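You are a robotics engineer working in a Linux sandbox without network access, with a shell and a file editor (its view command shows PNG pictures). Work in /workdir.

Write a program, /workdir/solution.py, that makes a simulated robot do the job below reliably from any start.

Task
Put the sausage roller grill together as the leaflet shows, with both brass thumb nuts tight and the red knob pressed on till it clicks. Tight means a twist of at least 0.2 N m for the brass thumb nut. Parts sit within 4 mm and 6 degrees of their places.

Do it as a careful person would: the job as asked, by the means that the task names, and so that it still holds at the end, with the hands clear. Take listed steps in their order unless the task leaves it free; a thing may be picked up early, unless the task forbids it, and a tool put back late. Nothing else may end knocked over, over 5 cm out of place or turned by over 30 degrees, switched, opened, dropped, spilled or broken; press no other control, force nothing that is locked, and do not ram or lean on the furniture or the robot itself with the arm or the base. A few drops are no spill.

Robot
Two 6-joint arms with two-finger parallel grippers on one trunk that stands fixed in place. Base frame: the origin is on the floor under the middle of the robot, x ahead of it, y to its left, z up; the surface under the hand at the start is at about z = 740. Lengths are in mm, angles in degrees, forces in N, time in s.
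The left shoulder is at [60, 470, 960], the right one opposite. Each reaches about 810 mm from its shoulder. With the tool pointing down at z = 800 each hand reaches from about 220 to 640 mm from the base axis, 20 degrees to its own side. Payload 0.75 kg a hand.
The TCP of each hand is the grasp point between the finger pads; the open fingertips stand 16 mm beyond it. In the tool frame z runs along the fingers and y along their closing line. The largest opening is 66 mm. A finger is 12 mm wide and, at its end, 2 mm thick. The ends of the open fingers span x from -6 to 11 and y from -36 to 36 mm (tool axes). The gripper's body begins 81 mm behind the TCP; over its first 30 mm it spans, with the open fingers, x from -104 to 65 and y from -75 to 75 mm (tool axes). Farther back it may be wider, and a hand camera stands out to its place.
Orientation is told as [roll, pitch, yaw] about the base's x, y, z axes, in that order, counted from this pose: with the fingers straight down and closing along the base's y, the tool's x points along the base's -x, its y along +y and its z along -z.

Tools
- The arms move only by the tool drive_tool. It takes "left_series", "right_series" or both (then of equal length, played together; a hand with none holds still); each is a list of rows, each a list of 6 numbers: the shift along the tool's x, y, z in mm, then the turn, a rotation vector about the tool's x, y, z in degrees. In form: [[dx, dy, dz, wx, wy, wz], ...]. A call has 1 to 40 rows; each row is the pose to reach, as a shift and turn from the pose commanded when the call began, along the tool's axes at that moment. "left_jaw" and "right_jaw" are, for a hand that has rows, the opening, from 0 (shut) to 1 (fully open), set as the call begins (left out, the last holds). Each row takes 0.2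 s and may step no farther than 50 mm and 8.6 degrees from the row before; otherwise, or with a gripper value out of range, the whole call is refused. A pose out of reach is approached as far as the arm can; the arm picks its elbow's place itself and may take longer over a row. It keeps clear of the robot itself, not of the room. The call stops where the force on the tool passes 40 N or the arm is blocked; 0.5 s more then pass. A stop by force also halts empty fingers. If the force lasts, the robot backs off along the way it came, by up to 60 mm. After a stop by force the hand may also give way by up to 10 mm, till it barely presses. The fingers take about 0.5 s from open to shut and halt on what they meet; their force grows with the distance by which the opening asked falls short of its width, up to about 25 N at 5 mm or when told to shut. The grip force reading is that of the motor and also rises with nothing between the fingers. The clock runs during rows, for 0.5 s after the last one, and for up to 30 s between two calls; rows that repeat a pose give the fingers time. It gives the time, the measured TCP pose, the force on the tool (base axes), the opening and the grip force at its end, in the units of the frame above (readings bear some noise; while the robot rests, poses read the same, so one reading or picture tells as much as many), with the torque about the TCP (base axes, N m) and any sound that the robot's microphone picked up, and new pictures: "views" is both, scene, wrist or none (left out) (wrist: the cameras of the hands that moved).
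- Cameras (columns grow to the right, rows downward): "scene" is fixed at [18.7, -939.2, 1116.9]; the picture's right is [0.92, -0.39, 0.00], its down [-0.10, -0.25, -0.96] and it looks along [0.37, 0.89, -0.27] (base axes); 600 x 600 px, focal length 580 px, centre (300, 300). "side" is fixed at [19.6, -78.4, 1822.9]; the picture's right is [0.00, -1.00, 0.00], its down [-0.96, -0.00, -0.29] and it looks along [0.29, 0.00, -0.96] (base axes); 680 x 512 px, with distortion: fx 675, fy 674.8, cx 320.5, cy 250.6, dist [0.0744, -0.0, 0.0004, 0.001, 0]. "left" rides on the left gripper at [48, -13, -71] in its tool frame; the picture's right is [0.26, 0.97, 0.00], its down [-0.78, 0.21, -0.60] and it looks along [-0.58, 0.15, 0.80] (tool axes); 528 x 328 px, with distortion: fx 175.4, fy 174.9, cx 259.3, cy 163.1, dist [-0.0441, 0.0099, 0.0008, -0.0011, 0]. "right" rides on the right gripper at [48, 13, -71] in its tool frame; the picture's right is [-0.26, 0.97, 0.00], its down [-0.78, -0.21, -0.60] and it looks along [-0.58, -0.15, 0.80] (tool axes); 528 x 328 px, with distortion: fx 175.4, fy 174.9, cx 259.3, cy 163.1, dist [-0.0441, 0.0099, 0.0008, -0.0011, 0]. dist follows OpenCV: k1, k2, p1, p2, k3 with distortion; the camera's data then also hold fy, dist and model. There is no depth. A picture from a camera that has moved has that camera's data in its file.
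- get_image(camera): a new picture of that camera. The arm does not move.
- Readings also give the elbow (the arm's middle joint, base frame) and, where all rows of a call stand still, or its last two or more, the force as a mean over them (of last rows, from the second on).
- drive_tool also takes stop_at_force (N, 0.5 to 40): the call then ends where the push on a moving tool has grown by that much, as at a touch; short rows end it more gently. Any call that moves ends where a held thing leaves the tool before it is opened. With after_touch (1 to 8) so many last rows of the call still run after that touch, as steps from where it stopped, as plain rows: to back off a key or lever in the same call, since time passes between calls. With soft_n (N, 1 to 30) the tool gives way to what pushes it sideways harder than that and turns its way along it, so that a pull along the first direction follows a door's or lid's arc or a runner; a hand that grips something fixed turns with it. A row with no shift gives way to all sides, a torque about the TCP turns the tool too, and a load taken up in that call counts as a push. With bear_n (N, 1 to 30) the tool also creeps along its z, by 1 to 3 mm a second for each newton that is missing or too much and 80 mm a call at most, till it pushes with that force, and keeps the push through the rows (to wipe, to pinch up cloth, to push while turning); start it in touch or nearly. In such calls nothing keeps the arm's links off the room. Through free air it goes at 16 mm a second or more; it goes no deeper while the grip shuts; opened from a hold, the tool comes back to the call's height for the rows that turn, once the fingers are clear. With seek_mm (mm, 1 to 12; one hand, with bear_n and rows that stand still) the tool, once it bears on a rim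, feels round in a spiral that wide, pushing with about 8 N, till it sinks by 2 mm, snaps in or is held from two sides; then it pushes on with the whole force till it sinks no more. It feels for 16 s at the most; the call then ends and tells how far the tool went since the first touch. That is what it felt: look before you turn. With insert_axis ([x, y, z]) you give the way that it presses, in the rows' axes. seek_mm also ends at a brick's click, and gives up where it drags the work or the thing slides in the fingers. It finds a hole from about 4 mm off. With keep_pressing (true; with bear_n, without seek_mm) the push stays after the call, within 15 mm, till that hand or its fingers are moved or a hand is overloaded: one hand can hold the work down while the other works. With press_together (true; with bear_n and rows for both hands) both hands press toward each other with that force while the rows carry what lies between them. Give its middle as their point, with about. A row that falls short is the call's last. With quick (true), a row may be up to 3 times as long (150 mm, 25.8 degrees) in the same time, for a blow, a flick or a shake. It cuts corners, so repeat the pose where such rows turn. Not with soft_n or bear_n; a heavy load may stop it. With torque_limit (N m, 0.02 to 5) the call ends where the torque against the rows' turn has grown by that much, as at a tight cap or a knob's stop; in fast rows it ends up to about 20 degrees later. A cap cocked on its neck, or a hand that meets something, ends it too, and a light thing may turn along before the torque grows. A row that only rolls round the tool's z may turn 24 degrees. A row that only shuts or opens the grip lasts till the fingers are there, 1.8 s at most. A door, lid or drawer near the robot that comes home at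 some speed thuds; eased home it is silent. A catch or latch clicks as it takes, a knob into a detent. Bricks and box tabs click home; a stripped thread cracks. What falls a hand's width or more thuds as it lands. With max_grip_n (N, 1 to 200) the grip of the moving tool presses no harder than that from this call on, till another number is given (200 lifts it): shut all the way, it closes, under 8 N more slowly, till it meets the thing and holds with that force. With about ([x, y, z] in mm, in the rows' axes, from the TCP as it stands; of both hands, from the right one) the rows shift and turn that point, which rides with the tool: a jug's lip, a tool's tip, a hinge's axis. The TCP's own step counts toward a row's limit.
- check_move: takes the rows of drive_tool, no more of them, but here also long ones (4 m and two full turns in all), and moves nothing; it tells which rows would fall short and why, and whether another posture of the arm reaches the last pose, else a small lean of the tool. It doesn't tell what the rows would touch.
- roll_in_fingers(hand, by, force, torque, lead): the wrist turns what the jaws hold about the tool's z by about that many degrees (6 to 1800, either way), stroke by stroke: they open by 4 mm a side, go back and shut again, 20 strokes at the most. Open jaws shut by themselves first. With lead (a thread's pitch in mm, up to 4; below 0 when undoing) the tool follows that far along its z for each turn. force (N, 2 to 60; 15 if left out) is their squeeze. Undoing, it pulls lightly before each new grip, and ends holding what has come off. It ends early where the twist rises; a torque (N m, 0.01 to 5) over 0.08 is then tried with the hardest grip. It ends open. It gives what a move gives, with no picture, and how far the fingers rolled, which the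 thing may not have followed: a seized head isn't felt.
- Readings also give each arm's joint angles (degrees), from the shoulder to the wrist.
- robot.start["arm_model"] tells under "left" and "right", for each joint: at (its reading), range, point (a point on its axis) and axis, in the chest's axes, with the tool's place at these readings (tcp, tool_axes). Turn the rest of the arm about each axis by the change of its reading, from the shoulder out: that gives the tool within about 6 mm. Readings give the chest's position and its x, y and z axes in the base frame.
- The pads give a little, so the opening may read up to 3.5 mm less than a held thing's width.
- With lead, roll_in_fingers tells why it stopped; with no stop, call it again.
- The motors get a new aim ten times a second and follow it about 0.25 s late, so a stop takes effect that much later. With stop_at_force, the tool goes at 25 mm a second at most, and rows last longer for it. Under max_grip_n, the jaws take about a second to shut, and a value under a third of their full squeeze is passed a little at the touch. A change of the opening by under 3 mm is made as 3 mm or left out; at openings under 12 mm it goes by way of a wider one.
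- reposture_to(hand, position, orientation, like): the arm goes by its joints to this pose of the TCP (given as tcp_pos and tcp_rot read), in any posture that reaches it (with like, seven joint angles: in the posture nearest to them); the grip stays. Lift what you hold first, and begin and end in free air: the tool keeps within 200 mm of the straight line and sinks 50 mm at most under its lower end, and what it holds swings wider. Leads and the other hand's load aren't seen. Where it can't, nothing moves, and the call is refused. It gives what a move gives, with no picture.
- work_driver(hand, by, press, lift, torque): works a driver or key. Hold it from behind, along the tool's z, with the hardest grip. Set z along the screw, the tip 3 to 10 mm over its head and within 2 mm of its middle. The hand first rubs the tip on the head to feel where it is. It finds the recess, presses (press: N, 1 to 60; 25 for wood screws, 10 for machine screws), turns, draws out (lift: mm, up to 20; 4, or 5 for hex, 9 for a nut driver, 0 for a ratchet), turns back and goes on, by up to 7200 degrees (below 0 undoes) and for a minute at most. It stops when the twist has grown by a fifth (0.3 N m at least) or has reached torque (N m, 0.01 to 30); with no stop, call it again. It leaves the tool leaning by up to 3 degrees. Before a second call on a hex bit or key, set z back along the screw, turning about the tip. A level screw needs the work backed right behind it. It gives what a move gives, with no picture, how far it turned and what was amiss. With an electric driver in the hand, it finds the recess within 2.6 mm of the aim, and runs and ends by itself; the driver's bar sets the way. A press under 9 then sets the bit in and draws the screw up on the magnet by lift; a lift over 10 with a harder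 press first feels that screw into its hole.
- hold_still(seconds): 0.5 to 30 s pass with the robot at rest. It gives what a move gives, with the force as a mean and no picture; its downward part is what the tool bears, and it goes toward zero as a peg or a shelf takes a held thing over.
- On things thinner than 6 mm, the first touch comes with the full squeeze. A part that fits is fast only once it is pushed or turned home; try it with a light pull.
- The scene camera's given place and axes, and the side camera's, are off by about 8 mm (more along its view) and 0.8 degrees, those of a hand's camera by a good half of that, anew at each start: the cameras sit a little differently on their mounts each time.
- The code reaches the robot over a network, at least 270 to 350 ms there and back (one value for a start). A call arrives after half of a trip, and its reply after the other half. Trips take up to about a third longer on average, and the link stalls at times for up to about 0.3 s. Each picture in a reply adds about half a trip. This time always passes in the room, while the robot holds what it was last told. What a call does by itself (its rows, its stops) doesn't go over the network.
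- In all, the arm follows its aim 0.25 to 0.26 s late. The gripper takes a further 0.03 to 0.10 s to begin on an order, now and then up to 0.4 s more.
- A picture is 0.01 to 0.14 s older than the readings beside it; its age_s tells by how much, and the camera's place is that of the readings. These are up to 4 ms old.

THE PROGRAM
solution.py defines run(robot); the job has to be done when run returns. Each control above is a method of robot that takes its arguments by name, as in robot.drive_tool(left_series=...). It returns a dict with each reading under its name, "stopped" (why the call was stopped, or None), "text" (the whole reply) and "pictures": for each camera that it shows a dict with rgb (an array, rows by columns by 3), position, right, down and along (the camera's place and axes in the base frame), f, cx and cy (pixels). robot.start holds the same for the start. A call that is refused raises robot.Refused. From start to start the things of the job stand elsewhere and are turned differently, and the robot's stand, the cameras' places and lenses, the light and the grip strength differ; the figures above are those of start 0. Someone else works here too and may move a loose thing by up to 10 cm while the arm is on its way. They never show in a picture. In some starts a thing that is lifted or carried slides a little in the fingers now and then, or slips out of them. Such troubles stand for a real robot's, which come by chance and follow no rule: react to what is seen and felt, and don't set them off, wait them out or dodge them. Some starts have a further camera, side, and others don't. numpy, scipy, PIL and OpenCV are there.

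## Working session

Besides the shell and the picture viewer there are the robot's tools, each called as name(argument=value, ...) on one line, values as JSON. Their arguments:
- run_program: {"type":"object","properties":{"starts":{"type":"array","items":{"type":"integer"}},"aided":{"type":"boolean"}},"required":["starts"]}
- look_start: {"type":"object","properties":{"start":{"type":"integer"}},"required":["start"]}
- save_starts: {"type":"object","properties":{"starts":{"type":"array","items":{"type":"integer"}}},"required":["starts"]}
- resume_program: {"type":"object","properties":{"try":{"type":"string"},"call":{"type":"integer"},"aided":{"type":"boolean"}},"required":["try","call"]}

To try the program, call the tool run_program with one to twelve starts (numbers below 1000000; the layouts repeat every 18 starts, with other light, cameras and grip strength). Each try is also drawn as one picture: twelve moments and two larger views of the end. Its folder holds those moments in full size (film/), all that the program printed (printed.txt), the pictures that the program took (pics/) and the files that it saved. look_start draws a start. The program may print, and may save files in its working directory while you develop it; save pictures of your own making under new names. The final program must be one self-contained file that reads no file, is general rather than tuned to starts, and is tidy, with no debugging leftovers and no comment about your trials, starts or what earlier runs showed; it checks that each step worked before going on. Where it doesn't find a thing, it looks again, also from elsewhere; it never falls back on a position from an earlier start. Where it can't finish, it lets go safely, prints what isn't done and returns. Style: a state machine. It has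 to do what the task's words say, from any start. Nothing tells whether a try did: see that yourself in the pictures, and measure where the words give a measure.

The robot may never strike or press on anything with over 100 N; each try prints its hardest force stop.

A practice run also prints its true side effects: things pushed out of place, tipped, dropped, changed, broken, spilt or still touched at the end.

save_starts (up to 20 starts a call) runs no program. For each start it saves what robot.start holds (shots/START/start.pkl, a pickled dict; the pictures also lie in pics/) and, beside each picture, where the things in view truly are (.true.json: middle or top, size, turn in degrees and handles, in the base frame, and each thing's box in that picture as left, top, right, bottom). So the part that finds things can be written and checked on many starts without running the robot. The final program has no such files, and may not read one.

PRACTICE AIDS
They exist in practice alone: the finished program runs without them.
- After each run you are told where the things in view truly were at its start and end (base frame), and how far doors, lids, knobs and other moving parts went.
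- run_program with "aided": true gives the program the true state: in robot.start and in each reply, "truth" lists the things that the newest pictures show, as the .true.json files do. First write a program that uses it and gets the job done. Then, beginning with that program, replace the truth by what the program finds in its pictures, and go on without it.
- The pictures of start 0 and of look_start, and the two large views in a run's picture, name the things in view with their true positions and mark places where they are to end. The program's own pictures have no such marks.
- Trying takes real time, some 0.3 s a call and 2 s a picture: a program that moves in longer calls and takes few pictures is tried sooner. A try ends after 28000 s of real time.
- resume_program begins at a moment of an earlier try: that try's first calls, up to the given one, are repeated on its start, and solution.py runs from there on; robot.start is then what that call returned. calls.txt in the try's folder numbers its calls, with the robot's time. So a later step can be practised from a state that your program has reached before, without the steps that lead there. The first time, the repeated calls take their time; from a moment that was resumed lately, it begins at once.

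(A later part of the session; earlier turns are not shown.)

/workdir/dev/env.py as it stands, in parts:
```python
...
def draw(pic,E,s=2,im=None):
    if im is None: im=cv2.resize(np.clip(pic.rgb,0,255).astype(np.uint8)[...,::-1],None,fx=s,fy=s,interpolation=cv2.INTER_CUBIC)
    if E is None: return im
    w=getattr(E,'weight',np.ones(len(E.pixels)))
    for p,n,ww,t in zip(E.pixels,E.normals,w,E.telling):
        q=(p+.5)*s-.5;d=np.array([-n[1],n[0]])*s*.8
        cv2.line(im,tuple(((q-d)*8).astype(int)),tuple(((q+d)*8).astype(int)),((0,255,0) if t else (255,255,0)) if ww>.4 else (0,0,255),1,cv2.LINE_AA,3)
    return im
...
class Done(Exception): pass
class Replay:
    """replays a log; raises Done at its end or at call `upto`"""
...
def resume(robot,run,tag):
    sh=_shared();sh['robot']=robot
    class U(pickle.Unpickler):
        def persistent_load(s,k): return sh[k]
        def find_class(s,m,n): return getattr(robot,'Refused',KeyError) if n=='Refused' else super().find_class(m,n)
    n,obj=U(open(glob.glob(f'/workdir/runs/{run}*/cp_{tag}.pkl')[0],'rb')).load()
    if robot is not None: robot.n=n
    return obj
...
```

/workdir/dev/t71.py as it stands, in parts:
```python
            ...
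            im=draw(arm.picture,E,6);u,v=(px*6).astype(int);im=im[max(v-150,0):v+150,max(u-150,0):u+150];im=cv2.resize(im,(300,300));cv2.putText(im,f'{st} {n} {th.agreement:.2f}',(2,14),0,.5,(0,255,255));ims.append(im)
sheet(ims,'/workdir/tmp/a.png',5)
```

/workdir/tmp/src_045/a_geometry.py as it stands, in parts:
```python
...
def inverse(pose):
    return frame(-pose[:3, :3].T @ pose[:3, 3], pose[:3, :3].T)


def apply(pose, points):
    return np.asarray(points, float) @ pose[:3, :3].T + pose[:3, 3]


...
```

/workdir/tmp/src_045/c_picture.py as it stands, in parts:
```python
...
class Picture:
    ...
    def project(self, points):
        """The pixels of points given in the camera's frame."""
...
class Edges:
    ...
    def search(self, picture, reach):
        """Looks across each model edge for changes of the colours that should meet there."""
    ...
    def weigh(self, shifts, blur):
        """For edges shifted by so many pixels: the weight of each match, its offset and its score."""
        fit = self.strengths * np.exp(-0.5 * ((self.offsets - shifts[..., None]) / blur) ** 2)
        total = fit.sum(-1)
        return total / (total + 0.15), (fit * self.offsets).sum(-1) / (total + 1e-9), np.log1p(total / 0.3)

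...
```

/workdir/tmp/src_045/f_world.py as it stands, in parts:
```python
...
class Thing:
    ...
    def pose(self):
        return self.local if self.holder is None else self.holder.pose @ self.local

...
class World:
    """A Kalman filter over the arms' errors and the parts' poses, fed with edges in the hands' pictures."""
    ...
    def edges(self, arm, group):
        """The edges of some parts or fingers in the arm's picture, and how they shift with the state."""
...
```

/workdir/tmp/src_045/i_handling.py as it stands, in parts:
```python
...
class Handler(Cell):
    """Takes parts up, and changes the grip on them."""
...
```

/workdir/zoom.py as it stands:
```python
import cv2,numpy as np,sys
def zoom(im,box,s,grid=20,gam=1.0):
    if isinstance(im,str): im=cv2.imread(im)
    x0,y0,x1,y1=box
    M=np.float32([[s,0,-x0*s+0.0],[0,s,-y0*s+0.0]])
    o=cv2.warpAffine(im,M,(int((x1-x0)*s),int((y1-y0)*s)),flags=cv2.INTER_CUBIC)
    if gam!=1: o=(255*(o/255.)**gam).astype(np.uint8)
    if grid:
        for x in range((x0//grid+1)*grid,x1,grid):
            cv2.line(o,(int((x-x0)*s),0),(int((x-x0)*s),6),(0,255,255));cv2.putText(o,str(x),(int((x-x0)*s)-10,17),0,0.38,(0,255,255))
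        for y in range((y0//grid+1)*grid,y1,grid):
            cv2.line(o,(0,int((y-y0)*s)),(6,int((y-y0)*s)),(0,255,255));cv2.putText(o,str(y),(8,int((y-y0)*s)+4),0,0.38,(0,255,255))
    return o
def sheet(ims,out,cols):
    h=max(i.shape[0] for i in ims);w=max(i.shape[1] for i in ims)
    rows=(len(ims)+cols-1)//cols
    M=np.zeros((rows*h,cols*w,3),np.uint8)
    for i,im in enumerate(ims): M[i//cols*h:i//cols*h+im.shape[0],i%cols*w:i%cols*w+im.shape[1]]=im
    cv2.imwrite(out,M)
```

```bash
cd /workdir/dev && export OMP_NUM_THREADS=1 OPENBLAS_NUM_THREADS=1 && cat > t76.py <<'EOF'
# collects world snapshots at each check_load of a bar (present code must replay the run)
from env import *
import env,copy
env.log=lambda *a:None;SAVE=env.save;env.save=lambda *a:None
os.makedirs('/workdir/runs/900_x',exist_ok=True);os.chdir('/workdir/runs/900_x')
def one(run,tag):
    R=Replay(run);A=resume(R,run,tag);R.i=R.n;first=[];k=[0]
    put=World.put;cl=Handler.check_load
    def p(s,t,pose,d,h=None):
        put(s,t,pose,d,h)
        if isinstance(h,Arm): first[:]=[pose.copy()]
    def c(s,t):
        cl(s,t);k[0]+=1
        if k[0] in(1,2,3): SAVE(R,f'{run[9:]}_{tag}_{k[0]}',(A,first[0]))
        if k[0]>=3: raise Done()
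    World.put=p;Handler.check_load=c
    try:
        st=A.fetch
        while st.__name__ in('fetch','fit'): st=st()
    except (Done,Trouble) as e: pass
    World.put=put;Handler.check_load=cl
for run in sys.argv[1:]:
    for tag in('bar1','bar2'): one(run,tag)
EOF
(python t76.py 047_start20054 047_start30021 047_start30038 047_start30059 047_start30016 047_start30011 > ../tmp/o1 2>&1 &) ; python t76.py 047_start30014 047_start30019 047_start30009 047_start30024 047_start30035 047_start30022; sleep 12; cat ../tmp/o1; ls ../runs/900_x | wc -l
cat > t77.py <<'EOF'
from env import *
import env
env.log=lambda *a:None
class Dummy: n=0
ims=[]
for tag in sys.argv[1:]:
    A,first=resume(Dummy(),'900_x',tag);t=A.thing;arm=t.holder;W=A.world
    t.local=first
    E,_=W.edges(arm,[t]);E.search(arm.picture,4);E.weight=E.weigh(np.zeros(len(E.points)),1.)[0]
    im=draw(arm.picture,E,5);px=arm.picture.project(apply(inverse(arm.camera)@t.pose,[(90,0,10),(-90,0,10)]));u,v=(px[px[:,1].argmax()]*5).astype(int)
    im=im[max(v-280,0):v+100,max(u-190,0):u+190];im=cv2.resize(im,(380,380));cv2.putText(im,tag,(2,14),0,.5,(0,255,255));ims.append(im)
sheet(ims,'/workdir/tmp/a.png',4)
EOF
python t77.py 20054_bar1_3 20054_bar2_1 20054_bar2_3 30021_bar2_3 30019_bar1_3 30019_bar2_1 30019_bar2_3 30038_bar1_3
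```

```text
Traceback (most recent call last):
  File "/workdir/dev/t76.py", line 23, in <module>
    for tag in('bar1','bar2'): one(run,tag)
                               ~~~^^^^^^^^^
  File "/workdir/dev/t76.py", line 19, in one
    while st.__name__ in('fetch','fit'): st=st()
                                            ~~^^
  File "/workdir/src/k_machine.py", line 80, in fetch
    self.pick(self.thing, pick)
    ~~~~~~~~~^^^^^^^^^^^^^^^^^^
  File "/workdir/src/i_handling.py", line 41, in pick
    self.check_load(thing)
    ~~~~~~~~~~~~~~~^^^^^^^
  File "/workdir/dev/t76.py", line 14, in c
    if k[0] in(1,2,3): SAVE(R,f'{run[9:]}_{tag}_{k[0]}',(A,first[0]))
                       ~~~~^^^^^^^^^^^^^^^^^^^^^^^^^^^^^^^^^^^^^^^^^^
  File "/workdir/dev/env.py", line 51, in save
    with open(f'cp_{tag}.pkl','wb') as f: P(f).dump((robot.n,obj))
                                          ~~~~~~~~~^^^^^^^^^^^^^^^
_pickle.PicklingError: Can't pickle <class 'env.Refused'>: attribute lookup Refused on env failed
2Traceback (most recent call last):
  File "/workdir/dev/t76.py", line 23, in <module>
    for tag in('bar1','bar2'): one(run,tag)
                               ~~~^^^^^^^^^
  File "/workdir/dev/t76.py", line 19, in one
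    while st.__name__ in('fetch','fit'): st=st()
                                            ~~^^
  File "/workdir/src/k_machine.py", line 80, in fetch
    self.pick(self.thing, pick)
    ~~~~~~~~~^^^^^^^^^^^^^^^^^^
  File "/workdir/src/i_handling.py", line 41, in pick
    self.check_load(thing)
    ~~~~~~~~~~~~~~~^^^^^^^
  File "/workdir/dev/t76.py", line 14, in c
    if k[0] in(1,2,3): SAVE(R,f'{run[9:]}_{tag}_{k[0]}',(A,first[0]))
                       ~~~~^^^^^^^^^^^^^^^^^^^^^^^^^^^^^^^^^^^^^^^^^^
  File "/workdir/dev/env.py", line 51, in save
    with open(f'cp_{tag}.pkl','wb') as f: P(f).dump((robot.n,obj))
                                          ~~~~~~~~~^^^^^^^^^^^^^^^
_pickle.PicklingError: Can't pickle <class 'env.Refused'>: attribute lookup Refused on env failed
Traceback (most recent call last):
  File "/workdir/dev/t77.py", line 7, in <module>
    A,first=resume(Dummy(),'900_x',tag);t=A.thing;arm=t.holder;W=A.world
            ~~~~~~^^^^^^^^^^^^^^^^^^^^^
  File "/workdir/dev/env.py", line 58, in resume
    n,obj=U(open(glob.glob(f'/workdir/runs/{run}*/cp_{tag}.pkl')[0],'rb')).load()
                 ~~~~~~~~~~~~~~~~~~~~~~~~~~~~~~~~~~~~~~~~~~~~~~~^^^
IndexError: list index out of range
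```

View /workdir/tmp/a.png

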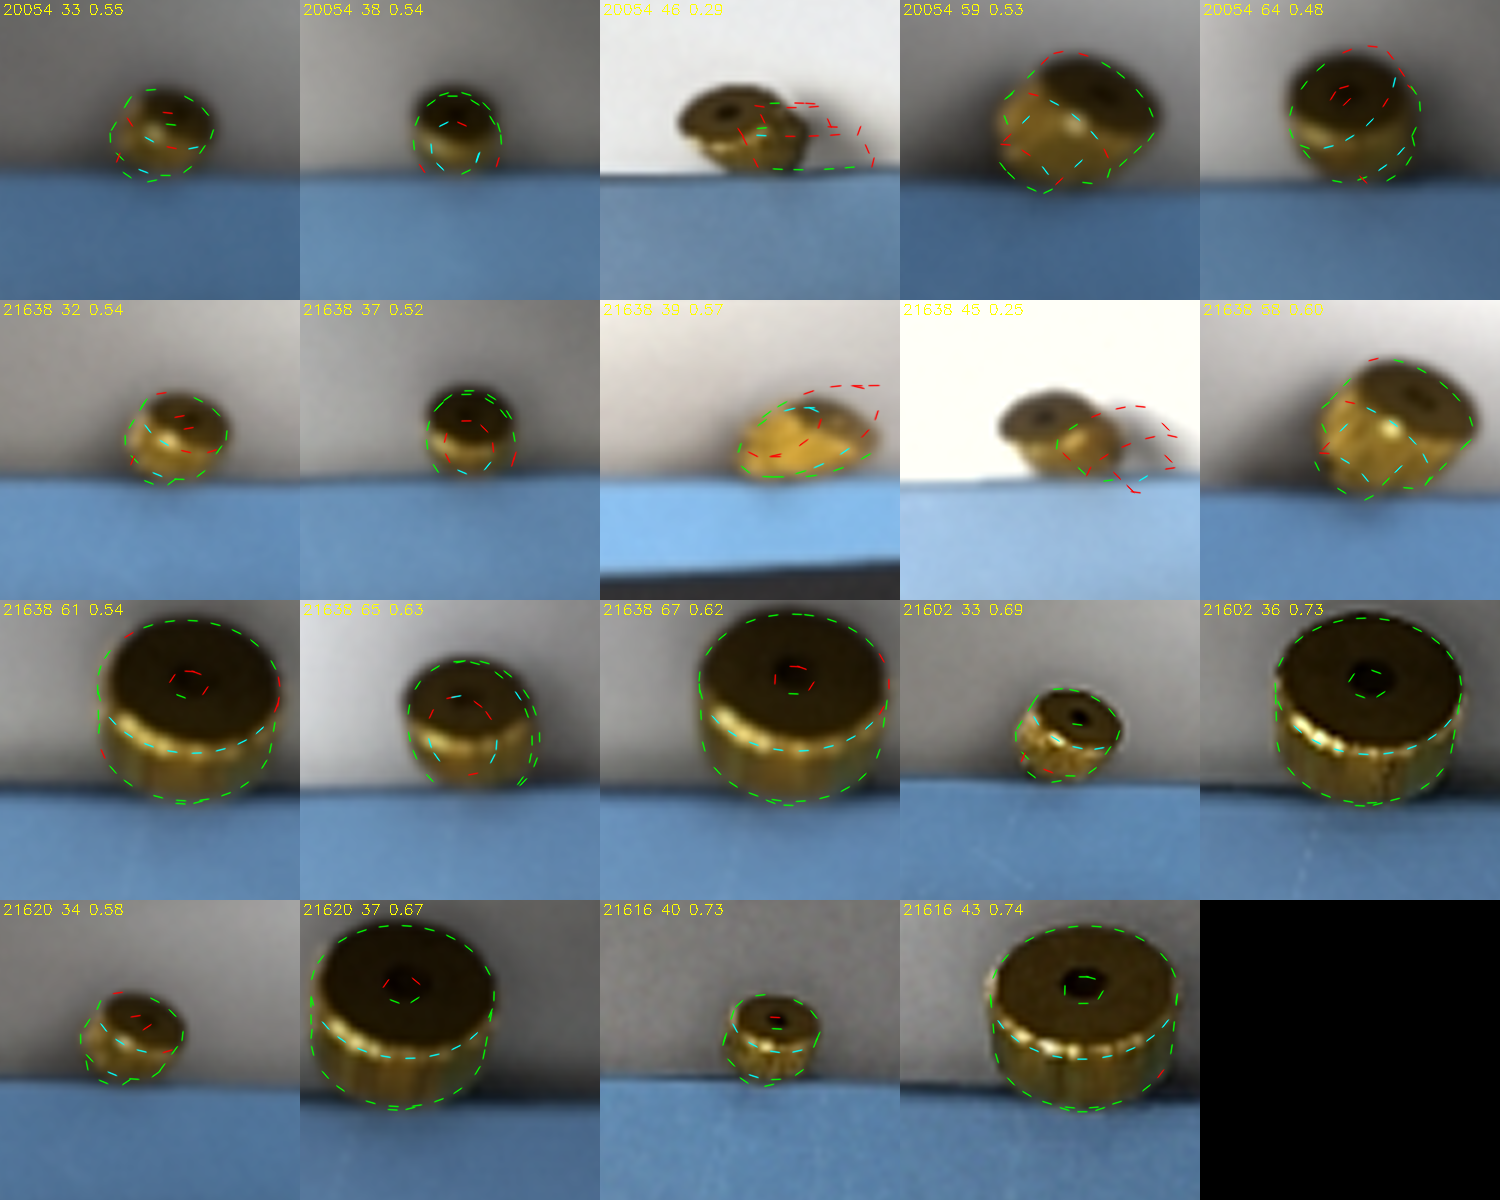

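```bash
cd /workdir; ls; wc -l src/*.py
```

```text
__pycache__
build.py
dev
lst.py
mont.py
pics
runs
shots
solution.py
src
start0
stub.sh
tmp
zoom.py
   106 src/a_geometry.py
   129 src/b_shapes.py
   197 src/c_picture.py
   163 src/d_parts.py
   244 src/e_arm.py
   380 src/f_world.py
   150 src/g_cell.py
   224 src/h_plan.py
   103 src/i_handling.py
   225 src/j_fitting.py
   187 src/k_machine.py
  2108 total
```

```bash
cd /workdir; cat src/j_fitting.py
```

```text
# ---------------------------------------------------------------- fitting parts to the body

# For each kind: the room to lift it, the spare opening to let it go, the heights of the rims that it has to pass, the points
# on it that have to be in line there, their play along the body's axes, and how loosely the part lies once it is let go.
Fit = collections.namedtuple("Fit", "lift spare rims points play loose")
FITS = {"pan": Fit(70, 6, (WALL_TOP, LIP_TOP), rectangle((94, 77)), (1.6, 1.0, 3.0), (2, 1, 0, 0, 0, 0.4)),
        "roller": Fit(42, 4, (WALL_TOP + 10.5,), (-78 * Y, 78 * Y), (1.8, 0.7, 3.0), (0.5, 0.5, 0, 0, 0, 0)),
        "bar": Fit(32, 8, (STUD_TOP, PIN_TOP), (-STUD_X * X, STUD_X * X), (0.8, 0.8, 3.0), (0.3, 0.3, 0, 0, 0, 0)),
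        "nut": Fit(14, 8, (STUD_TOP,), (0 * X,), (0.6, 0.6, 2.2), (0, 0, 1.5, 1, 1, 0)),
        "knob": Fit(18, 7, (SPINDLE[2],), (0 * X,), (0.6, 0.6, 2.2), (0, 0, 2.5, 1, 1, 0))}
NUDGES = [0 * X, 0 * X] + [heading(angle) for angle in (90, 270, 0, 180)]
ON_ITS_STUD = Doubt([(0.1, 0.1, 0.8, 0.2, 0.2, 0)], 0.3, 0.0)
PAN_PUSH, KNOB_PUSHES = 6, (16, 22, 28)
PITCH, THREAD = 1.0, 6.5
SNUG, FIRM, TIGHT, ENOUGH_SIGNS = 0.15, 0.26, 0.36, 3


class Fitter(Handler):
    """Lowers parts into their places, and makes them fast."""

    def tool_for(self, thing, place):
        """The pose of the tool that has the part in it at a place on the body."""
        return self.body.pose @ place @ inverse(thing.local)

    def misses(self, thing, place):
        """How far the part's leading points are from where they would be at a place, along the body's axes."""
        points = FITS[thing.kind].points
        return apply(inverse(self.body.pose) @ thing.pose, points) - apply(place, points)

    def sits(self, thing, place, within):
        """Whether a part is within so much of a place on the body, whichever way round it lies."""
        if thing.kind != "roller" and angle_between(thing.pose[:3, 2], self.body.pose[:3, 2]) > 5:
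            return False
        return any((np.abs(self.misses(thing, place @ symmetry)) < within).all() for symmetry in SYMMETRIES[thing.kind])

    def arrive(self, thing, place):
        """Brings the held part to a pose high over the body, and sees the body past it."""
        arm = thing.holder
        self.travel(arm, self.tool_for(thing, place))
        self.check_load(thing)
        self.mind(self.body)
        aside = 25 * unit(arm.pose[:3, 1] * (1, 1, 0))
        for side in (1, -1):
            pose = shifted(self.tool_for(thing, place), side * aside + 8 * Z)
            if self.body.seen < 45 and arm.margin(pose) > 12:
                arm.move(pose, speed=0.5)
                self.look(arm)
                self.mind(self.body)
                log('  aside', side, f'{self.body.agreement:.2f}/{self.body.seen:.0f}')

    def steer(self, thing, place):
        """Brings the held part to a pose over the body, by sight."""
        arm, fit = thing.holder, FITS[thing.kind]
        arm.move(self.tool_for(thing, place), speed=0.25)
        for _ in range(3):
            arm.settle(self.tool_for(thing, place), fit.play, apply(thing.local, fit.points), self.body.pose[:3, :3], 4)
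            self.check_load(thing)
            self.mind(self.body)
            log('  steer', self.misses(thing, place).round(1).tolist(), f'{self.body.agreement:.2f}/{self.body.seen:.0f}')
            if np.linalg.norm(self.misses(thing, place) / fit.play, axis=1).max() < 1.6:
                return

    def pass_rim(self, thing, stance, rim):
        """Lowers the held part past a rim. Where it lands on it, feels around for the way in, then tries a little aside."""
        arm, place, height = stance.arm, stance.place, rim - stance.place[2, 3]
        for nudge in NUDGES:
            tool, swung = self.tool_for(thing, place), norm(turn_vector(thing.local @ stance.grip.pose))
            if swung > 22 or arm.margin(tool) < 0 or self.clearance(arm, tool, arm.opening, [thing]) < -2.5:
                raise Trouble(f"the {thing.kind} lies too badly in the fingers")
            self.steer(thing, shifted(place, nudge + (height + 3.5) * Z))
            below = self.tool_for(thing, shifted(place, nudge + max(height - 8, min(height - 6.5, -1.5)) * Z))
            for width, deeper in ((1, 0), (2, 4)):
                arm.wiggle(shifted(below, -deeper * Z), width)
                self.check_load(thing)
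                log('  lowered', (self.misses(thing, place) - height * Z).round(1).tolist(), arm.force)
                if self.misses(thing, place)[:, 2].max() < height - 2.5:
                    return
            arm.move(shifted(arm.pose, (height + 6 - self.misses(thing, place)[:, 2].min()) * Z), speed=0.25)
        raise Trouble(f"the {thing.kind} would not go in")

    def insert(self, thing, stance):
        """Brings the held part to the stance's place on the body and lets it go there."""
        arm, fit, place = thing.holder, FITS[thing.kind], stance.place
        self.attempt = arm, self.body.pose @ place @ stance.grip.pose
        self.arrive(thing, shifted(place, (fit.rims[0] + 26 - place[2, 3]) * Z))
        for rim in fit.rims:
            if rim != LIP_TOP or place[0, 3] > -8:
                self.pass_rim(thing, stance, rim)
        while (height := self.misses(thing, place)[:, 2].max()) > 1.5:
            arm.wiggle(self.tool_for(thing, shifted(place, max(height - 16, -1) * Z)), 0.5, rows=8)
            log('  down', self.misses(thing, place).round(1).tolist(), arm.force)
            if self.misses(thing, place)[:, 2].max() > height - 1.5:
                break
        self.let_go(thing, gape(stance.grip, fit.spare), self.body)
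        self.world.put(thing, place, np.multiply(fit.loose, 4 if arm.gripped < THIN else 1), self.body)
        return self.look(arm, thing, LIKELY_SEATED)

    def poke(self, thing, pose):
        """Brings the shut fingers to where they can push a part on to a pose, and gives the arm."""
        planner = Planner(self, thing)
        stance = planner.best(planner.offers(POKES[thing.kind]), pose, 10)
        if not stance.arm:
            raise Trouble(f"the {thing.kind} cannot be reached for pushing")
        arm, tool = stance.arm, inverse(pose) @ stance.place @ stance.grip.pose
        self.attempt = arm, stance.place @ stance.grip.pose
        log('poke', arm.name, angle_between(stance.grip.pose[:3, 2], -Z), stance.grip.pose[:3, 3])
        self.travel(arm, thing.pose @ tool @ frame(-STANDOFF * Z), jaw=0)
        self.look(arm)
        arm.move(thing.pose @ tool, speed=0.25)
        arm.settle(thing.pose @ tool, within=(1.2, 1.2, 1.5))
        return arm

    def slide_home(self, pan, seat):
        """Pushes the pan along the bay up to the lip."""
        arm, ahead = self.poke(pan, self.body.pose @ seat), self.body.pose[:3, 0]
        gaps = (gap_between(arm.outfit(shifted(arm.pose, step * ahead)), [(pan.shape, pan.pose)]) for step in range(30))
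        free = next((step for step, gap in enumerate(gaps) if gap < 0.5), 0)
        start, way = arm.pose, -self.misses(pan, seat)[:, 0].mean()
        arm.move(shifted(start, (free + way - 1) * ahead), speed=0.15)
        log('  pushed', free, way, (arm.pose - start)[:3, 3] @ ahead, arm.force)
        pushed = np.clip((arm.push(PAN_PUSH * ahead) - start)[:3, 3] @ ahead - free, 0, way)
        log('  pushed', free, way, pushed)
        arm.move(shifted(arm.pose, -7 * ahead), shifted(arm.pose, -7 * ahead) @ frame(-STANDOFF * Z), speed=0.5)
        self.world.put(pan, shifted(pan.local, pushed * X), FITS["pan"].loose, self.body)
        self.look(arm, pan, LIKELY_SEATED)

    def press(self, knob):
        """Presses the knob down with the fingertips, harder each time, and tells whether it has clicked."""
        arm = self.poke(knob, shifted(knob.pose, -4 * Z))
        before = arm.pose
        for push in KNOB_PUSHES:
            reached = arm.push(-push * Z)
            log('  pressed', difference(reached, before).round(1), arm.sounds)
            if self.clicked() or norm((reached - before)[:2, 3]) > 9:
                break
        self.back_off(arm)
        self.world.loosen(knob, FITS["knob"].loose)
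        self.look(arm, knob, LIKELY_SEATED)
        return self.clicked()

    def clicked(self):
        return any(re.search("snap|click", sound) for sound in self.sounds)

    def screw(self, nut, seat):
        """Turns a nut down its stud, stroke by stroke, and tells whether it got tight.

        An upright hand measures the twist. A leaning one cannot, so it turns the resisting nut on till the pads slip,
        which takes a greater twist than is asked.
        """
        arm, grip, first, last = Planner(self, nut).strokes(self.body.pose @ seat)
        log('strokes', arm.name, angle_between(grip.pose[:3, 2], -Z), first, last)

        def tool(angle, height):
            return self.body.pose @ seat @ flat(0, 0, height, angle) @ grip.pose

        def angle_now():
            middle = (first + last) / 2
            return middle + wrap(yaw_of(inverse(tool(middle, 0) @ inverse(grip.pose)) @ arm.pose @ inverse(grip.pose)))

        def arc(end, height, lead=0.0):
            arm.begin()
            angles = np.linspace(angle_now(), end, int(abs(end - angle_now()) / 8) + 2)
            return [arm.solve(tool(angle, height + lead * (angle - angles[0]) / 360)) for angle in angles[1:]]

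        def tighten(height):
            """Turns on in small steps, and counts the twists that are well over what is asked."""
            signs = 0
            for angle in np.arange(angle_now() - 4, max(last, angle_now() - 40) - 1, -4):
                arm.follow([arm.solve(tool(angle, height))] * 2)
                twist = arm.torque @ arm.reading[:3, 2] / grip.pose[2, 2]
                log(f'    tighten {angle:.0f}', difference(arm.pose, tool(angle, height)).round(1), arm.force, arm.torque, round(twist, 2), arm.opening)
                signs += ENOUGH_SIGNS if twist > TIGHT else twist > FIRM
                if signs >= ENOUGH_SIGNS:
                    break
            return signs

        def stroke(height):
            """Turns the gripped nut, and gives the number of signs that it is tight."""
            end = max(last, first - 44) if nut.signs_of_tightness else last
            resists = not arm.follow(arc(end, height, PITCH), torque_limit=SNUG)
            slipped = norm((arm.pose - tool(angle_now(), height))[:2, 3]) > 4
            log(f'  stroke h {height:.1f} {nut.agreement:.2f} w {arm.opening} to {angle_now():.0f}', difference(arm.pose, tool(angle_now(), height))[:3].round(1), arm.force, arm.torque, resists, slipped)
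            if height > 2.5 or not (resists or slipped):
                return 0
            if resists and angle_between(grip.pose[:3, 2], -Z) < 8:
                return tighten(height)
            if not slipped:
                arm.follow(arc(max(last, angle_now() - 24), height))
                log(f'    forced {angle_now():.0f}', difference(arm.pose, tool(angle_now(), height)).round(1), arm.force, arm.torque, arm.opening)
            return 1

        self.attempt = arm, tool(first, THREAD)
        self.travel(arm, tool(first, THREAD) @ frame(-STANDOFF * Z), jaw=NUT_GAPE)
        self.look(arm, nut, LIKELY_SEATED)
        self.mind(self.body)
        arm.move(tool(first, self.misses(nut, seat)[0, 2]), speed=0.25)
        turned, tight = 0, False
        while not tight and turned < 360 * (THREAD / PITCH + 3):
            if not (self.look(arm, nut, ON_ITS_STUD) or self.world.track(arm, self.body, LIKELY_UNMOVED)):
                raise Trouble("the nut is no longer between the fingers")
            height = float(np.clip(self.misses(nut, seat)[0, 2], 0, THREAD + 2))
            arm.settle(tool(first, height), within=(0.9, 0.9, 1.5))
            log('  at', difference(arm.pose, tool(first, height)).round(1))
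            if norm((arm.pose - tool(first, height))[:3, 3]) > 3.5:
                raise Trouble("the fingers did not get to the nut")
            arm.grip(0, rows=4)
            if abs(arm.opening - grip.width) > 3:
                raise Trouble("the grip on the nut missed")
            nut.signs_of_tightness += stroke(height)
            turned, tight = turned + first - last, nut.signs_of_tightness >= ENOUGH_SIGNS
            height = max(0, height - PITCH * (first - angle_now()) / 360)
            self.world.put(nut, shifted(seat, height * Z), (0.3, 0.3, 0.5, 0.5, 0.5, 0.1), self.body)
            arm.grip(NUT_GAPE)
            if not tight:
                if nut.signs_of_tightness:
                    arm.settle(tool(angle_now(), height + 4), within=(3, 3, 2.5), tries=3)
                arm.follow(arc(first, height + 4))
                log('  back', difference(arm.pose, tool(first, height + 4)).round(1))
                if norm((arm.pose - tool(first, height))[:2, 3]) > 10:
                    raise Trouble("the fingers caught on something beside the nut")
        arm.move(arm.pose @ frame(-STANDOFF * Z), speed=0.5)
        self.look(arm, nut, LIKELY_SEATED)
        return tight
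```

```bash
cd /workdir; grep -n -E "STATE|state|steer|lowered|down|Trouble|trouble|stop" runs/047_start20054/log.txt | tail -60 | cut -c1-200; echo; cat src/e_arm.py | sed -n 95,244p
```

```text
309:  steer [[2.1, -0.8, 1.9], [2.1, 0.2, 1.3]] 0.71/131
316:  steer [[2.2, -0.7, 1.2], [2.2, -2.9, -1.2]] 0.70/156
323:  steer [[2.3, -1.0, 0.3], [2.3, -3.2, 1.7]] 0.69/162
326:  lowered [[2.2, -0.5, -7.6], [2.2, 0.1, -4.2]] [12.8  0.6  6.5]
327:  down [[1.8, -0.7, 2.4], [1.8, -0.7, 4.2]] [14.2  2.2  8.2]
328:  down [[1.7, -0.5, -0.7], [1.7, -0.6, 0.2]] [15.5  1.2  9.7]
336:checkpoint trouble258 call 258
362:  steer [[-0.7, -0.3, 0.8], [-0.7, -0.5, -1.2]] 0.65/175
365:  lowered [[-1.1, 3.0, -7.0], [-1.1, 2.0, -7.3]] [-7.4 -5.7 -0.9]
371:  steer [[-1.6, -0.6, -0.4], [-1.6, 0.2, -1.5]] 0.70/160
378:  steer [[-2.0, 1.3, -0.6], [-2.0, 1.1, -0.2]] 0.62/193
385:  steer [[-2.4, 1.2, -0.5], [-2.4, 1.2, -0.4]] 0.61/203
388:  lowered [[-2.6, 0.9, 1.7], [-2.6, 1.5, 1.1]] [-17.3  -7.1  12.7]
391:  lowered [[-2.7, -0.1, -13.1], [-2.7, 1.2, -17.9]] [-13.9  -4.1  13. ]
428:  steer [[-1.2, 0.1, 0.7], [-1.2, -0.2, -0.9]] 0.70/117
431:  lowered [[0.0, 0.7, -3.8], [0.0, 1.1, -4.3]] [4.9 8.1 4.5]
438:  steer [[0.7, 0.0, 1.8], [0.7, -0.8, 1.7]] 0.63/68
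441:  lowered [[2.3, 3.0, 5.1], [2.3, 2.1, 5.1]] [ 2.4  2.8 13.9]
444:  lowered [[4.4, 5.6, 4.5], [4.4, 4.4, 5.7]] [ 5.1  8.1 22. ]
448:  steer [[0.3, -1.3, 1.9], [0.3, 0.7, 2.6]] 0.63/78
452:  steer [[0.3, -1.5, 2.0], [0.3, 0.6, 2.5]] 0.66/80
456:  steer [[0.2, -1.6, 2.0], [0.2, 0.6, 2.4]] 0.68/78
459:  lowered [[1.7, 0.5, 5.0], [1.7, 1.6, 5.6]] [ -8.2 -12.8  24.8]
462:  lowered [[4.9, 4.5, 3.7], [5.0, 3.7, 7.2]] [ 1.2  1.1 35.6]
468:  steer [[2.7, 2.2, 1.9], [2.7, 2.4, 2.9]] 0.49/108
474:  steer [[2.4, 2.4, 2.1], [2.4, 2.6, 2.9]] 0.45/114
480:  steer [[2.1, 2.4, 2.3], [2.1, 2.5, 2.8]] 0.46/115
481:stopped: stopped in row 8 (right hand): the force on the tool passed its limit at 40 N (the readings are from after the stop); the commanded pose is now the measured one
482:TROUBLE in fit: stopped in row 8 (right hand): the force on the tool passed its limit at 40 N (the readings are from after the stop); the commanded pose is now the measured one
483:checkpoint trouble351 call 351
541:  steer [[0.2, -0.0, 0.5], [0.2, -1.0, -1.0]] 0.50/44
544:  lowered [[0.1, 3.5, -3.4], [0.1, 2.6, -3.8]] [-3.7 -6.8  1.5]
548:  steer [[-0.7, -0.4, 2.9], [-0.7, 0.1, 1.8]] 0.48/46
551:  lowered [[1.7, 4.3, 6.3], [1.7, 4.8, 5.5]] [-2.  -0.8 11. ]
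554:  lowered [[3.9, 7.0, 5.1], [4.0, 4.6, 5.7]] [ 6.2 11.7 21.5]
558:  steer [[2.4, -2.0, 3.0], [2.4, 1.2, 2.1]] 0.57/58
562:  steer [[2.4, -2.1, 3.0], [2.4, 1.0, 2.1]] 0.59/63
566:  steer [[2.4, -2.2, 3.0], [2.4, 0.9, 2.1]] 0.60/55
569:  lowered [[2.9, -1.0, 5.2], [2.9, 0.8, 5.4]] [ 0.   2.5 31.7]
572:  lowered [[4.5, 1.0, 2.8], [4.6, 1.7, 5.9]] [-1.5 -2.4 35.4]
576:  steer [[4.3, -0.4, 1.0], [4.3, 0.2, 2.5]] 0.65/93
580:  steer [[4.3, -0.4, 1.0], [4.3, 0.1, 2.4]] 0.61/88
584:  steer [[4.3, -0.4, 0.9], [4.3, 0.1, 2.6]] 0.61/79
585:stopped: stopped in row 22 (right hand): the force on the tool passed its limit at 40 N (the readings are from after the stop); the commanded pose is now the measured one
586:TROUBLE in fit: stopped in row 22 (right hand): the force on the tool passed its limit at 40 N (the readings are from after the stop); the commanded pose is now the measured one
587:checkpoint trouble404 call 404
653:  steer [[0.7, -1.1, 0.5], [0.7, -0.2, 0.3]] 0.33/70
657:  lowered [[0.4, -0.9, -5.2], [0.4, 0.6, -5.9]] [-2.6 -4.   0.4]
666:  steer [[-0.4, 0.1, -1.3], [-0.4, 0.9, -0.0]] 0.37/79
669:  lowered [[1.1, -0.1, -6.6], [1.1, 1.0, -6.5]] [-2.5 -5.1  0.2]
670:  down [[0.9, 0.2, -0.0], [0.9, 0.4, 1.1]] [-1.1 -4.3  2.4]
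722:  steer [[0.4, -0.6, -0.1]] 0.53/153
725:  lowered [[-1.0, -0.6, -7.2]] [1.2 1.3 7.9]
779:stopped: stopped in row 35 (right hand): the torque grew by the amount asked; the commanded pose is now the measured one
807:  steer [[-0.0, 0.0, 0.1]] 0.51/77
810:  lowered [[-0.2, -0.3, -6.1]] [ 1.8  4.3 -2.1]
962:stopped: stopped in row 7 (left hand): the torque grew by the amount asked; the commanded pose is now the measured one
998:  steer [[0.3, -0.5, 0.8]] 0.58/237
1001:  lowered [[-0.5, -0.2, -7.9]] [-2.1 -1.9  2. ]
1002:  down [[-0.1, -0.1, 0.0]] [ 0.7 -0.7  3.2]

        return self.opening < max(self.gripped - 5, self.gripped / 3)

    @property
    def camera(self):
        return self.pose @ self.mount

    def outfit(self, pose=None, opening=None):
        """The shapes and poses of the fingers and the gripper's body."""
        pose, opening = self.pose if pose is None else pose, self.opening if opening is None else opening
        return [(finger, pose @ frame(side * opening / 2 * Y)) for finger, side in zip(FINGERS, (-1, 1))] + [(HAND, pose)]

    def solve(self, pose):
        return backward(self.base, nudged(pose, -self.slack)) - self.offsets

    def margin(self, pose):
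        """By how many degrees the joints keep within their ranges at a pose."""
        joints = self.solve(pose)
        return float(np.minimum(joints - JOINT_RANGE[:, 0], JOINT_RANGE[:, 1] - joints).min())

    def keeps_off_trunk(self, pose):
        """Whether the gripper's body stays clear of the beam between the arms and of this arm's foot."""
        corners = apply(pose, HAND_CORNERS) - self.shoulder[:3, 3]
        beam = (corners[:, 0] < 116) & (corners[:, 2] < -74)
        foot = (np.hypot(corners[:, 0], corners[:, 1]) < 128) & (corners[:, 2] < -45)
        return not (beam | foot).any()

    def placed(self, joints):
        """The true pose of the tool at some joint readings."""
        return nudged(forward(self.base, joints + self.offsets)[0], self.slack)

    def route(self, start, pose, straight=True, speed=1.0):
        """Joint angles, one set for each row, on the way to a pose; slow where a stretched arm would misread forces."""
        here, shares = self.placed(start), np.linspace(0, 1, 25)
        if straight:
            twist = difference(pose, here)
            way = np.array([start] + [self.solve(nudged(here, twist * share)) for share in shares[1:]])
        else:
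            way = start + shares[:, None] * (self.solve(pose) - start)
        way = np.clip(way, *JOINT_RANGE.T)
        steps = [difference(b, a) for a, b in itertools.pairwise(self.placed(joints) for joints in way)]
        speeds = np.minimum(speed, np.interp(way[1:, 2], (-62, -42), (0.35, 1)))
        rows = np.cumsum(np.r_[0, [max(norm(s[:3]) / 34, norm(s[3:]) / 6.5) for s in steps] / speeds] + 1e-9)
        ticks = np.linspace(0, rows[-1], int(rows[-1]) + 2)[1:]
        return list(np.array([np.interp(ticks, rows, column) for column in way.T]).T)

    def begin(self):
        """Takes the joints as they are for the start of a move."""
        self.goal, self.aim = self.joints, self.joints + lag(self.joints, self.lean)
        return self.goal

    def aims(self, way):
        """The aims that lead the joints along a way in spite of sag and friction."""
        aims = []
        for goal in way:
            moves = np.abs(goal - self.goal) > 0.03
            self.lean, self.goal = np.where(moves, np.sign(goal - self.goal), self.lean), np.where(moves, goal, self.goal)
            aims.append(self.goal + lag(self.goal, self.lean))
        return aims

    def rows(self, aims):
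        """The rows of one call that lead through the first aims, and the aims that are left."""
        start = last = forward(self.shoulder, self.aim)[0]
        rows, aims = [], list(aims)
        while aims and len(rows) < 36:
            self.aim = aims.pop(0)
            goal = forward(self.shoulder, self.aim)[0]
            twist = difference(goal, last)
            count = int(max(norm(twist[:3]) / 49, norm(twist[3:]) / 8.4)) + 1
            for share in np.arange(1, count + 1) / count:
                step = inverse(start) @ nudged(last, twist * share)
                rows.append(np.r_[step[:3, 3], turn_vector(step)].tolist())
            last = goal
        return rows, aims

    def follow(self, way, jaw=None, **options):
        """Leads the joints along a way. Gives False where a limit that was asked for ended it."""
        limited = bool(options)
        if jaw is not None:
            options[self.name + "_jaw"] = float(np.clip(jaw / OPEN, 0, 1))
        aims = self.aims(way)
        while aims:
            rows, aims = self.rows(aims)
            reply = self.robot.drive_tool(**{self.name + "_series": rows}, **options)
            for arm in (self, self.partner):
                arm.take(reply)
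            self.listen(reply)
            if reply["stopped"]:
                log('stopped:', reply["stopped"])
                self.begin()
                if "left the tool" in reply["stopped"]:
                    raise Dropped(reply["stopped"])
                if not limited:
                    raise Trouble(reply["stopped"])
                return False
        return True

    def move(self, *poses, speed=1.0, **options):
        """Goes through true poses on straight lines."""
        way = [self.begin()]
        for pose in poses:
            way += self.route(way[-1], pose, speed=speed)
        return self.follow(way[1:], **options)

    def wiggle(self, pose, width=1.0, rows=24):
        """Goes slowly to a pose while the wrist circles a little, so that what the hand holds finds its way in."""
        start, share, phase = self.begin(), np.arange(1, rows + 1) / rows, np.arange(rows) * 65 * RAD
        way = start + share[:, None] * (self.solve(pose) - start)
        way[:-1, 3:5] += width * (np.c_[np.cos(phase), np.sin(phase)] * (0.2 + 0.5 * share[:, None]))[:-1]
        self.follow(way)

    def rates(self, point):
        """How far a point that rides with the tool shifts for each degree of each joint."""
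        pose, rates = forward(self.base, self.joints + self.offsets)
        return rates[:3] + np.cross(rates[3:].T * RAD, pose[:3, :3] @ point).T

    def push(self, force):
        """Pushes with the fingertips, by aiming each soft joint as far off as the force bends it, and lets off again.

        Gives the pose that the tool got to.
        """
        start = self.begin()
        bend = force @ self.rates(np.array([PAD_MIDDLE, 0, FINGERTIP])) / JOINT_STIFFNESS / (1000 * RAD ** 2)
        self.follow([start + share * bend for share in (*np.linspace(0.1, 1, 10), 1, 1, 1)])
        log('    push', force.round(1), bend.round(1), 'q', (self.joints - start).round(1), self.force)
        reached = self.pose
        self.follow([start + share * bend for share in (0.75, 0.5, 0.25, 0)])
        log('    let off', (self.joints - start).round(1), self.force)
        return reached

    def grip(self, opening, rows=3):
        self.follow([self.begin()] * rows, jaw=opening)

    def settle(self, pose, within, points=((0, 0, 0),), axes=np.eye(3), tries=5):
        """Corrects what a move has left, till some points that ride with the tool are about so near their places.

        Each correction goes by way of a small roll, since the robot ignores aims that are too near the last one.
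        """
        for leeway in 1.2 ** np.arange(tries):
            here = self.pose
            misses = apply(pose, points) - apply(here, points)
            spread = np.linalg.norm((misses - misses.mean(0)) @ axes / within, axis=1).max()
            askew = spread > 0.5 * leeway or norm(difference(pose, here)[3:]) > 0.7 * leeway
            blocked = (self.force[2] > 10 or norm(self.force) > 24) and self.force @ misses.mean(0) < 0
            log('      settle', difference(here, pose).round(1), self.force, 'blocked' * bool(blocked))
            if blocked or (np.linalg.norm(misses @ axes / within, axis=1).max() < leeway and not askew):
                return
            rates = self.rates(np.mean(points, axis=0))
            step = self.solve(pose) - self.joints if askew else np.r_[np.linalg.solve(rates[:, :3], misses.mean(0)), 0, 0, 0]
            start = self.begin()
            self.follow([start + 0.4 * step + (0, 0, 0, 0, 0, 1.5), start + 0.8 * step])
```

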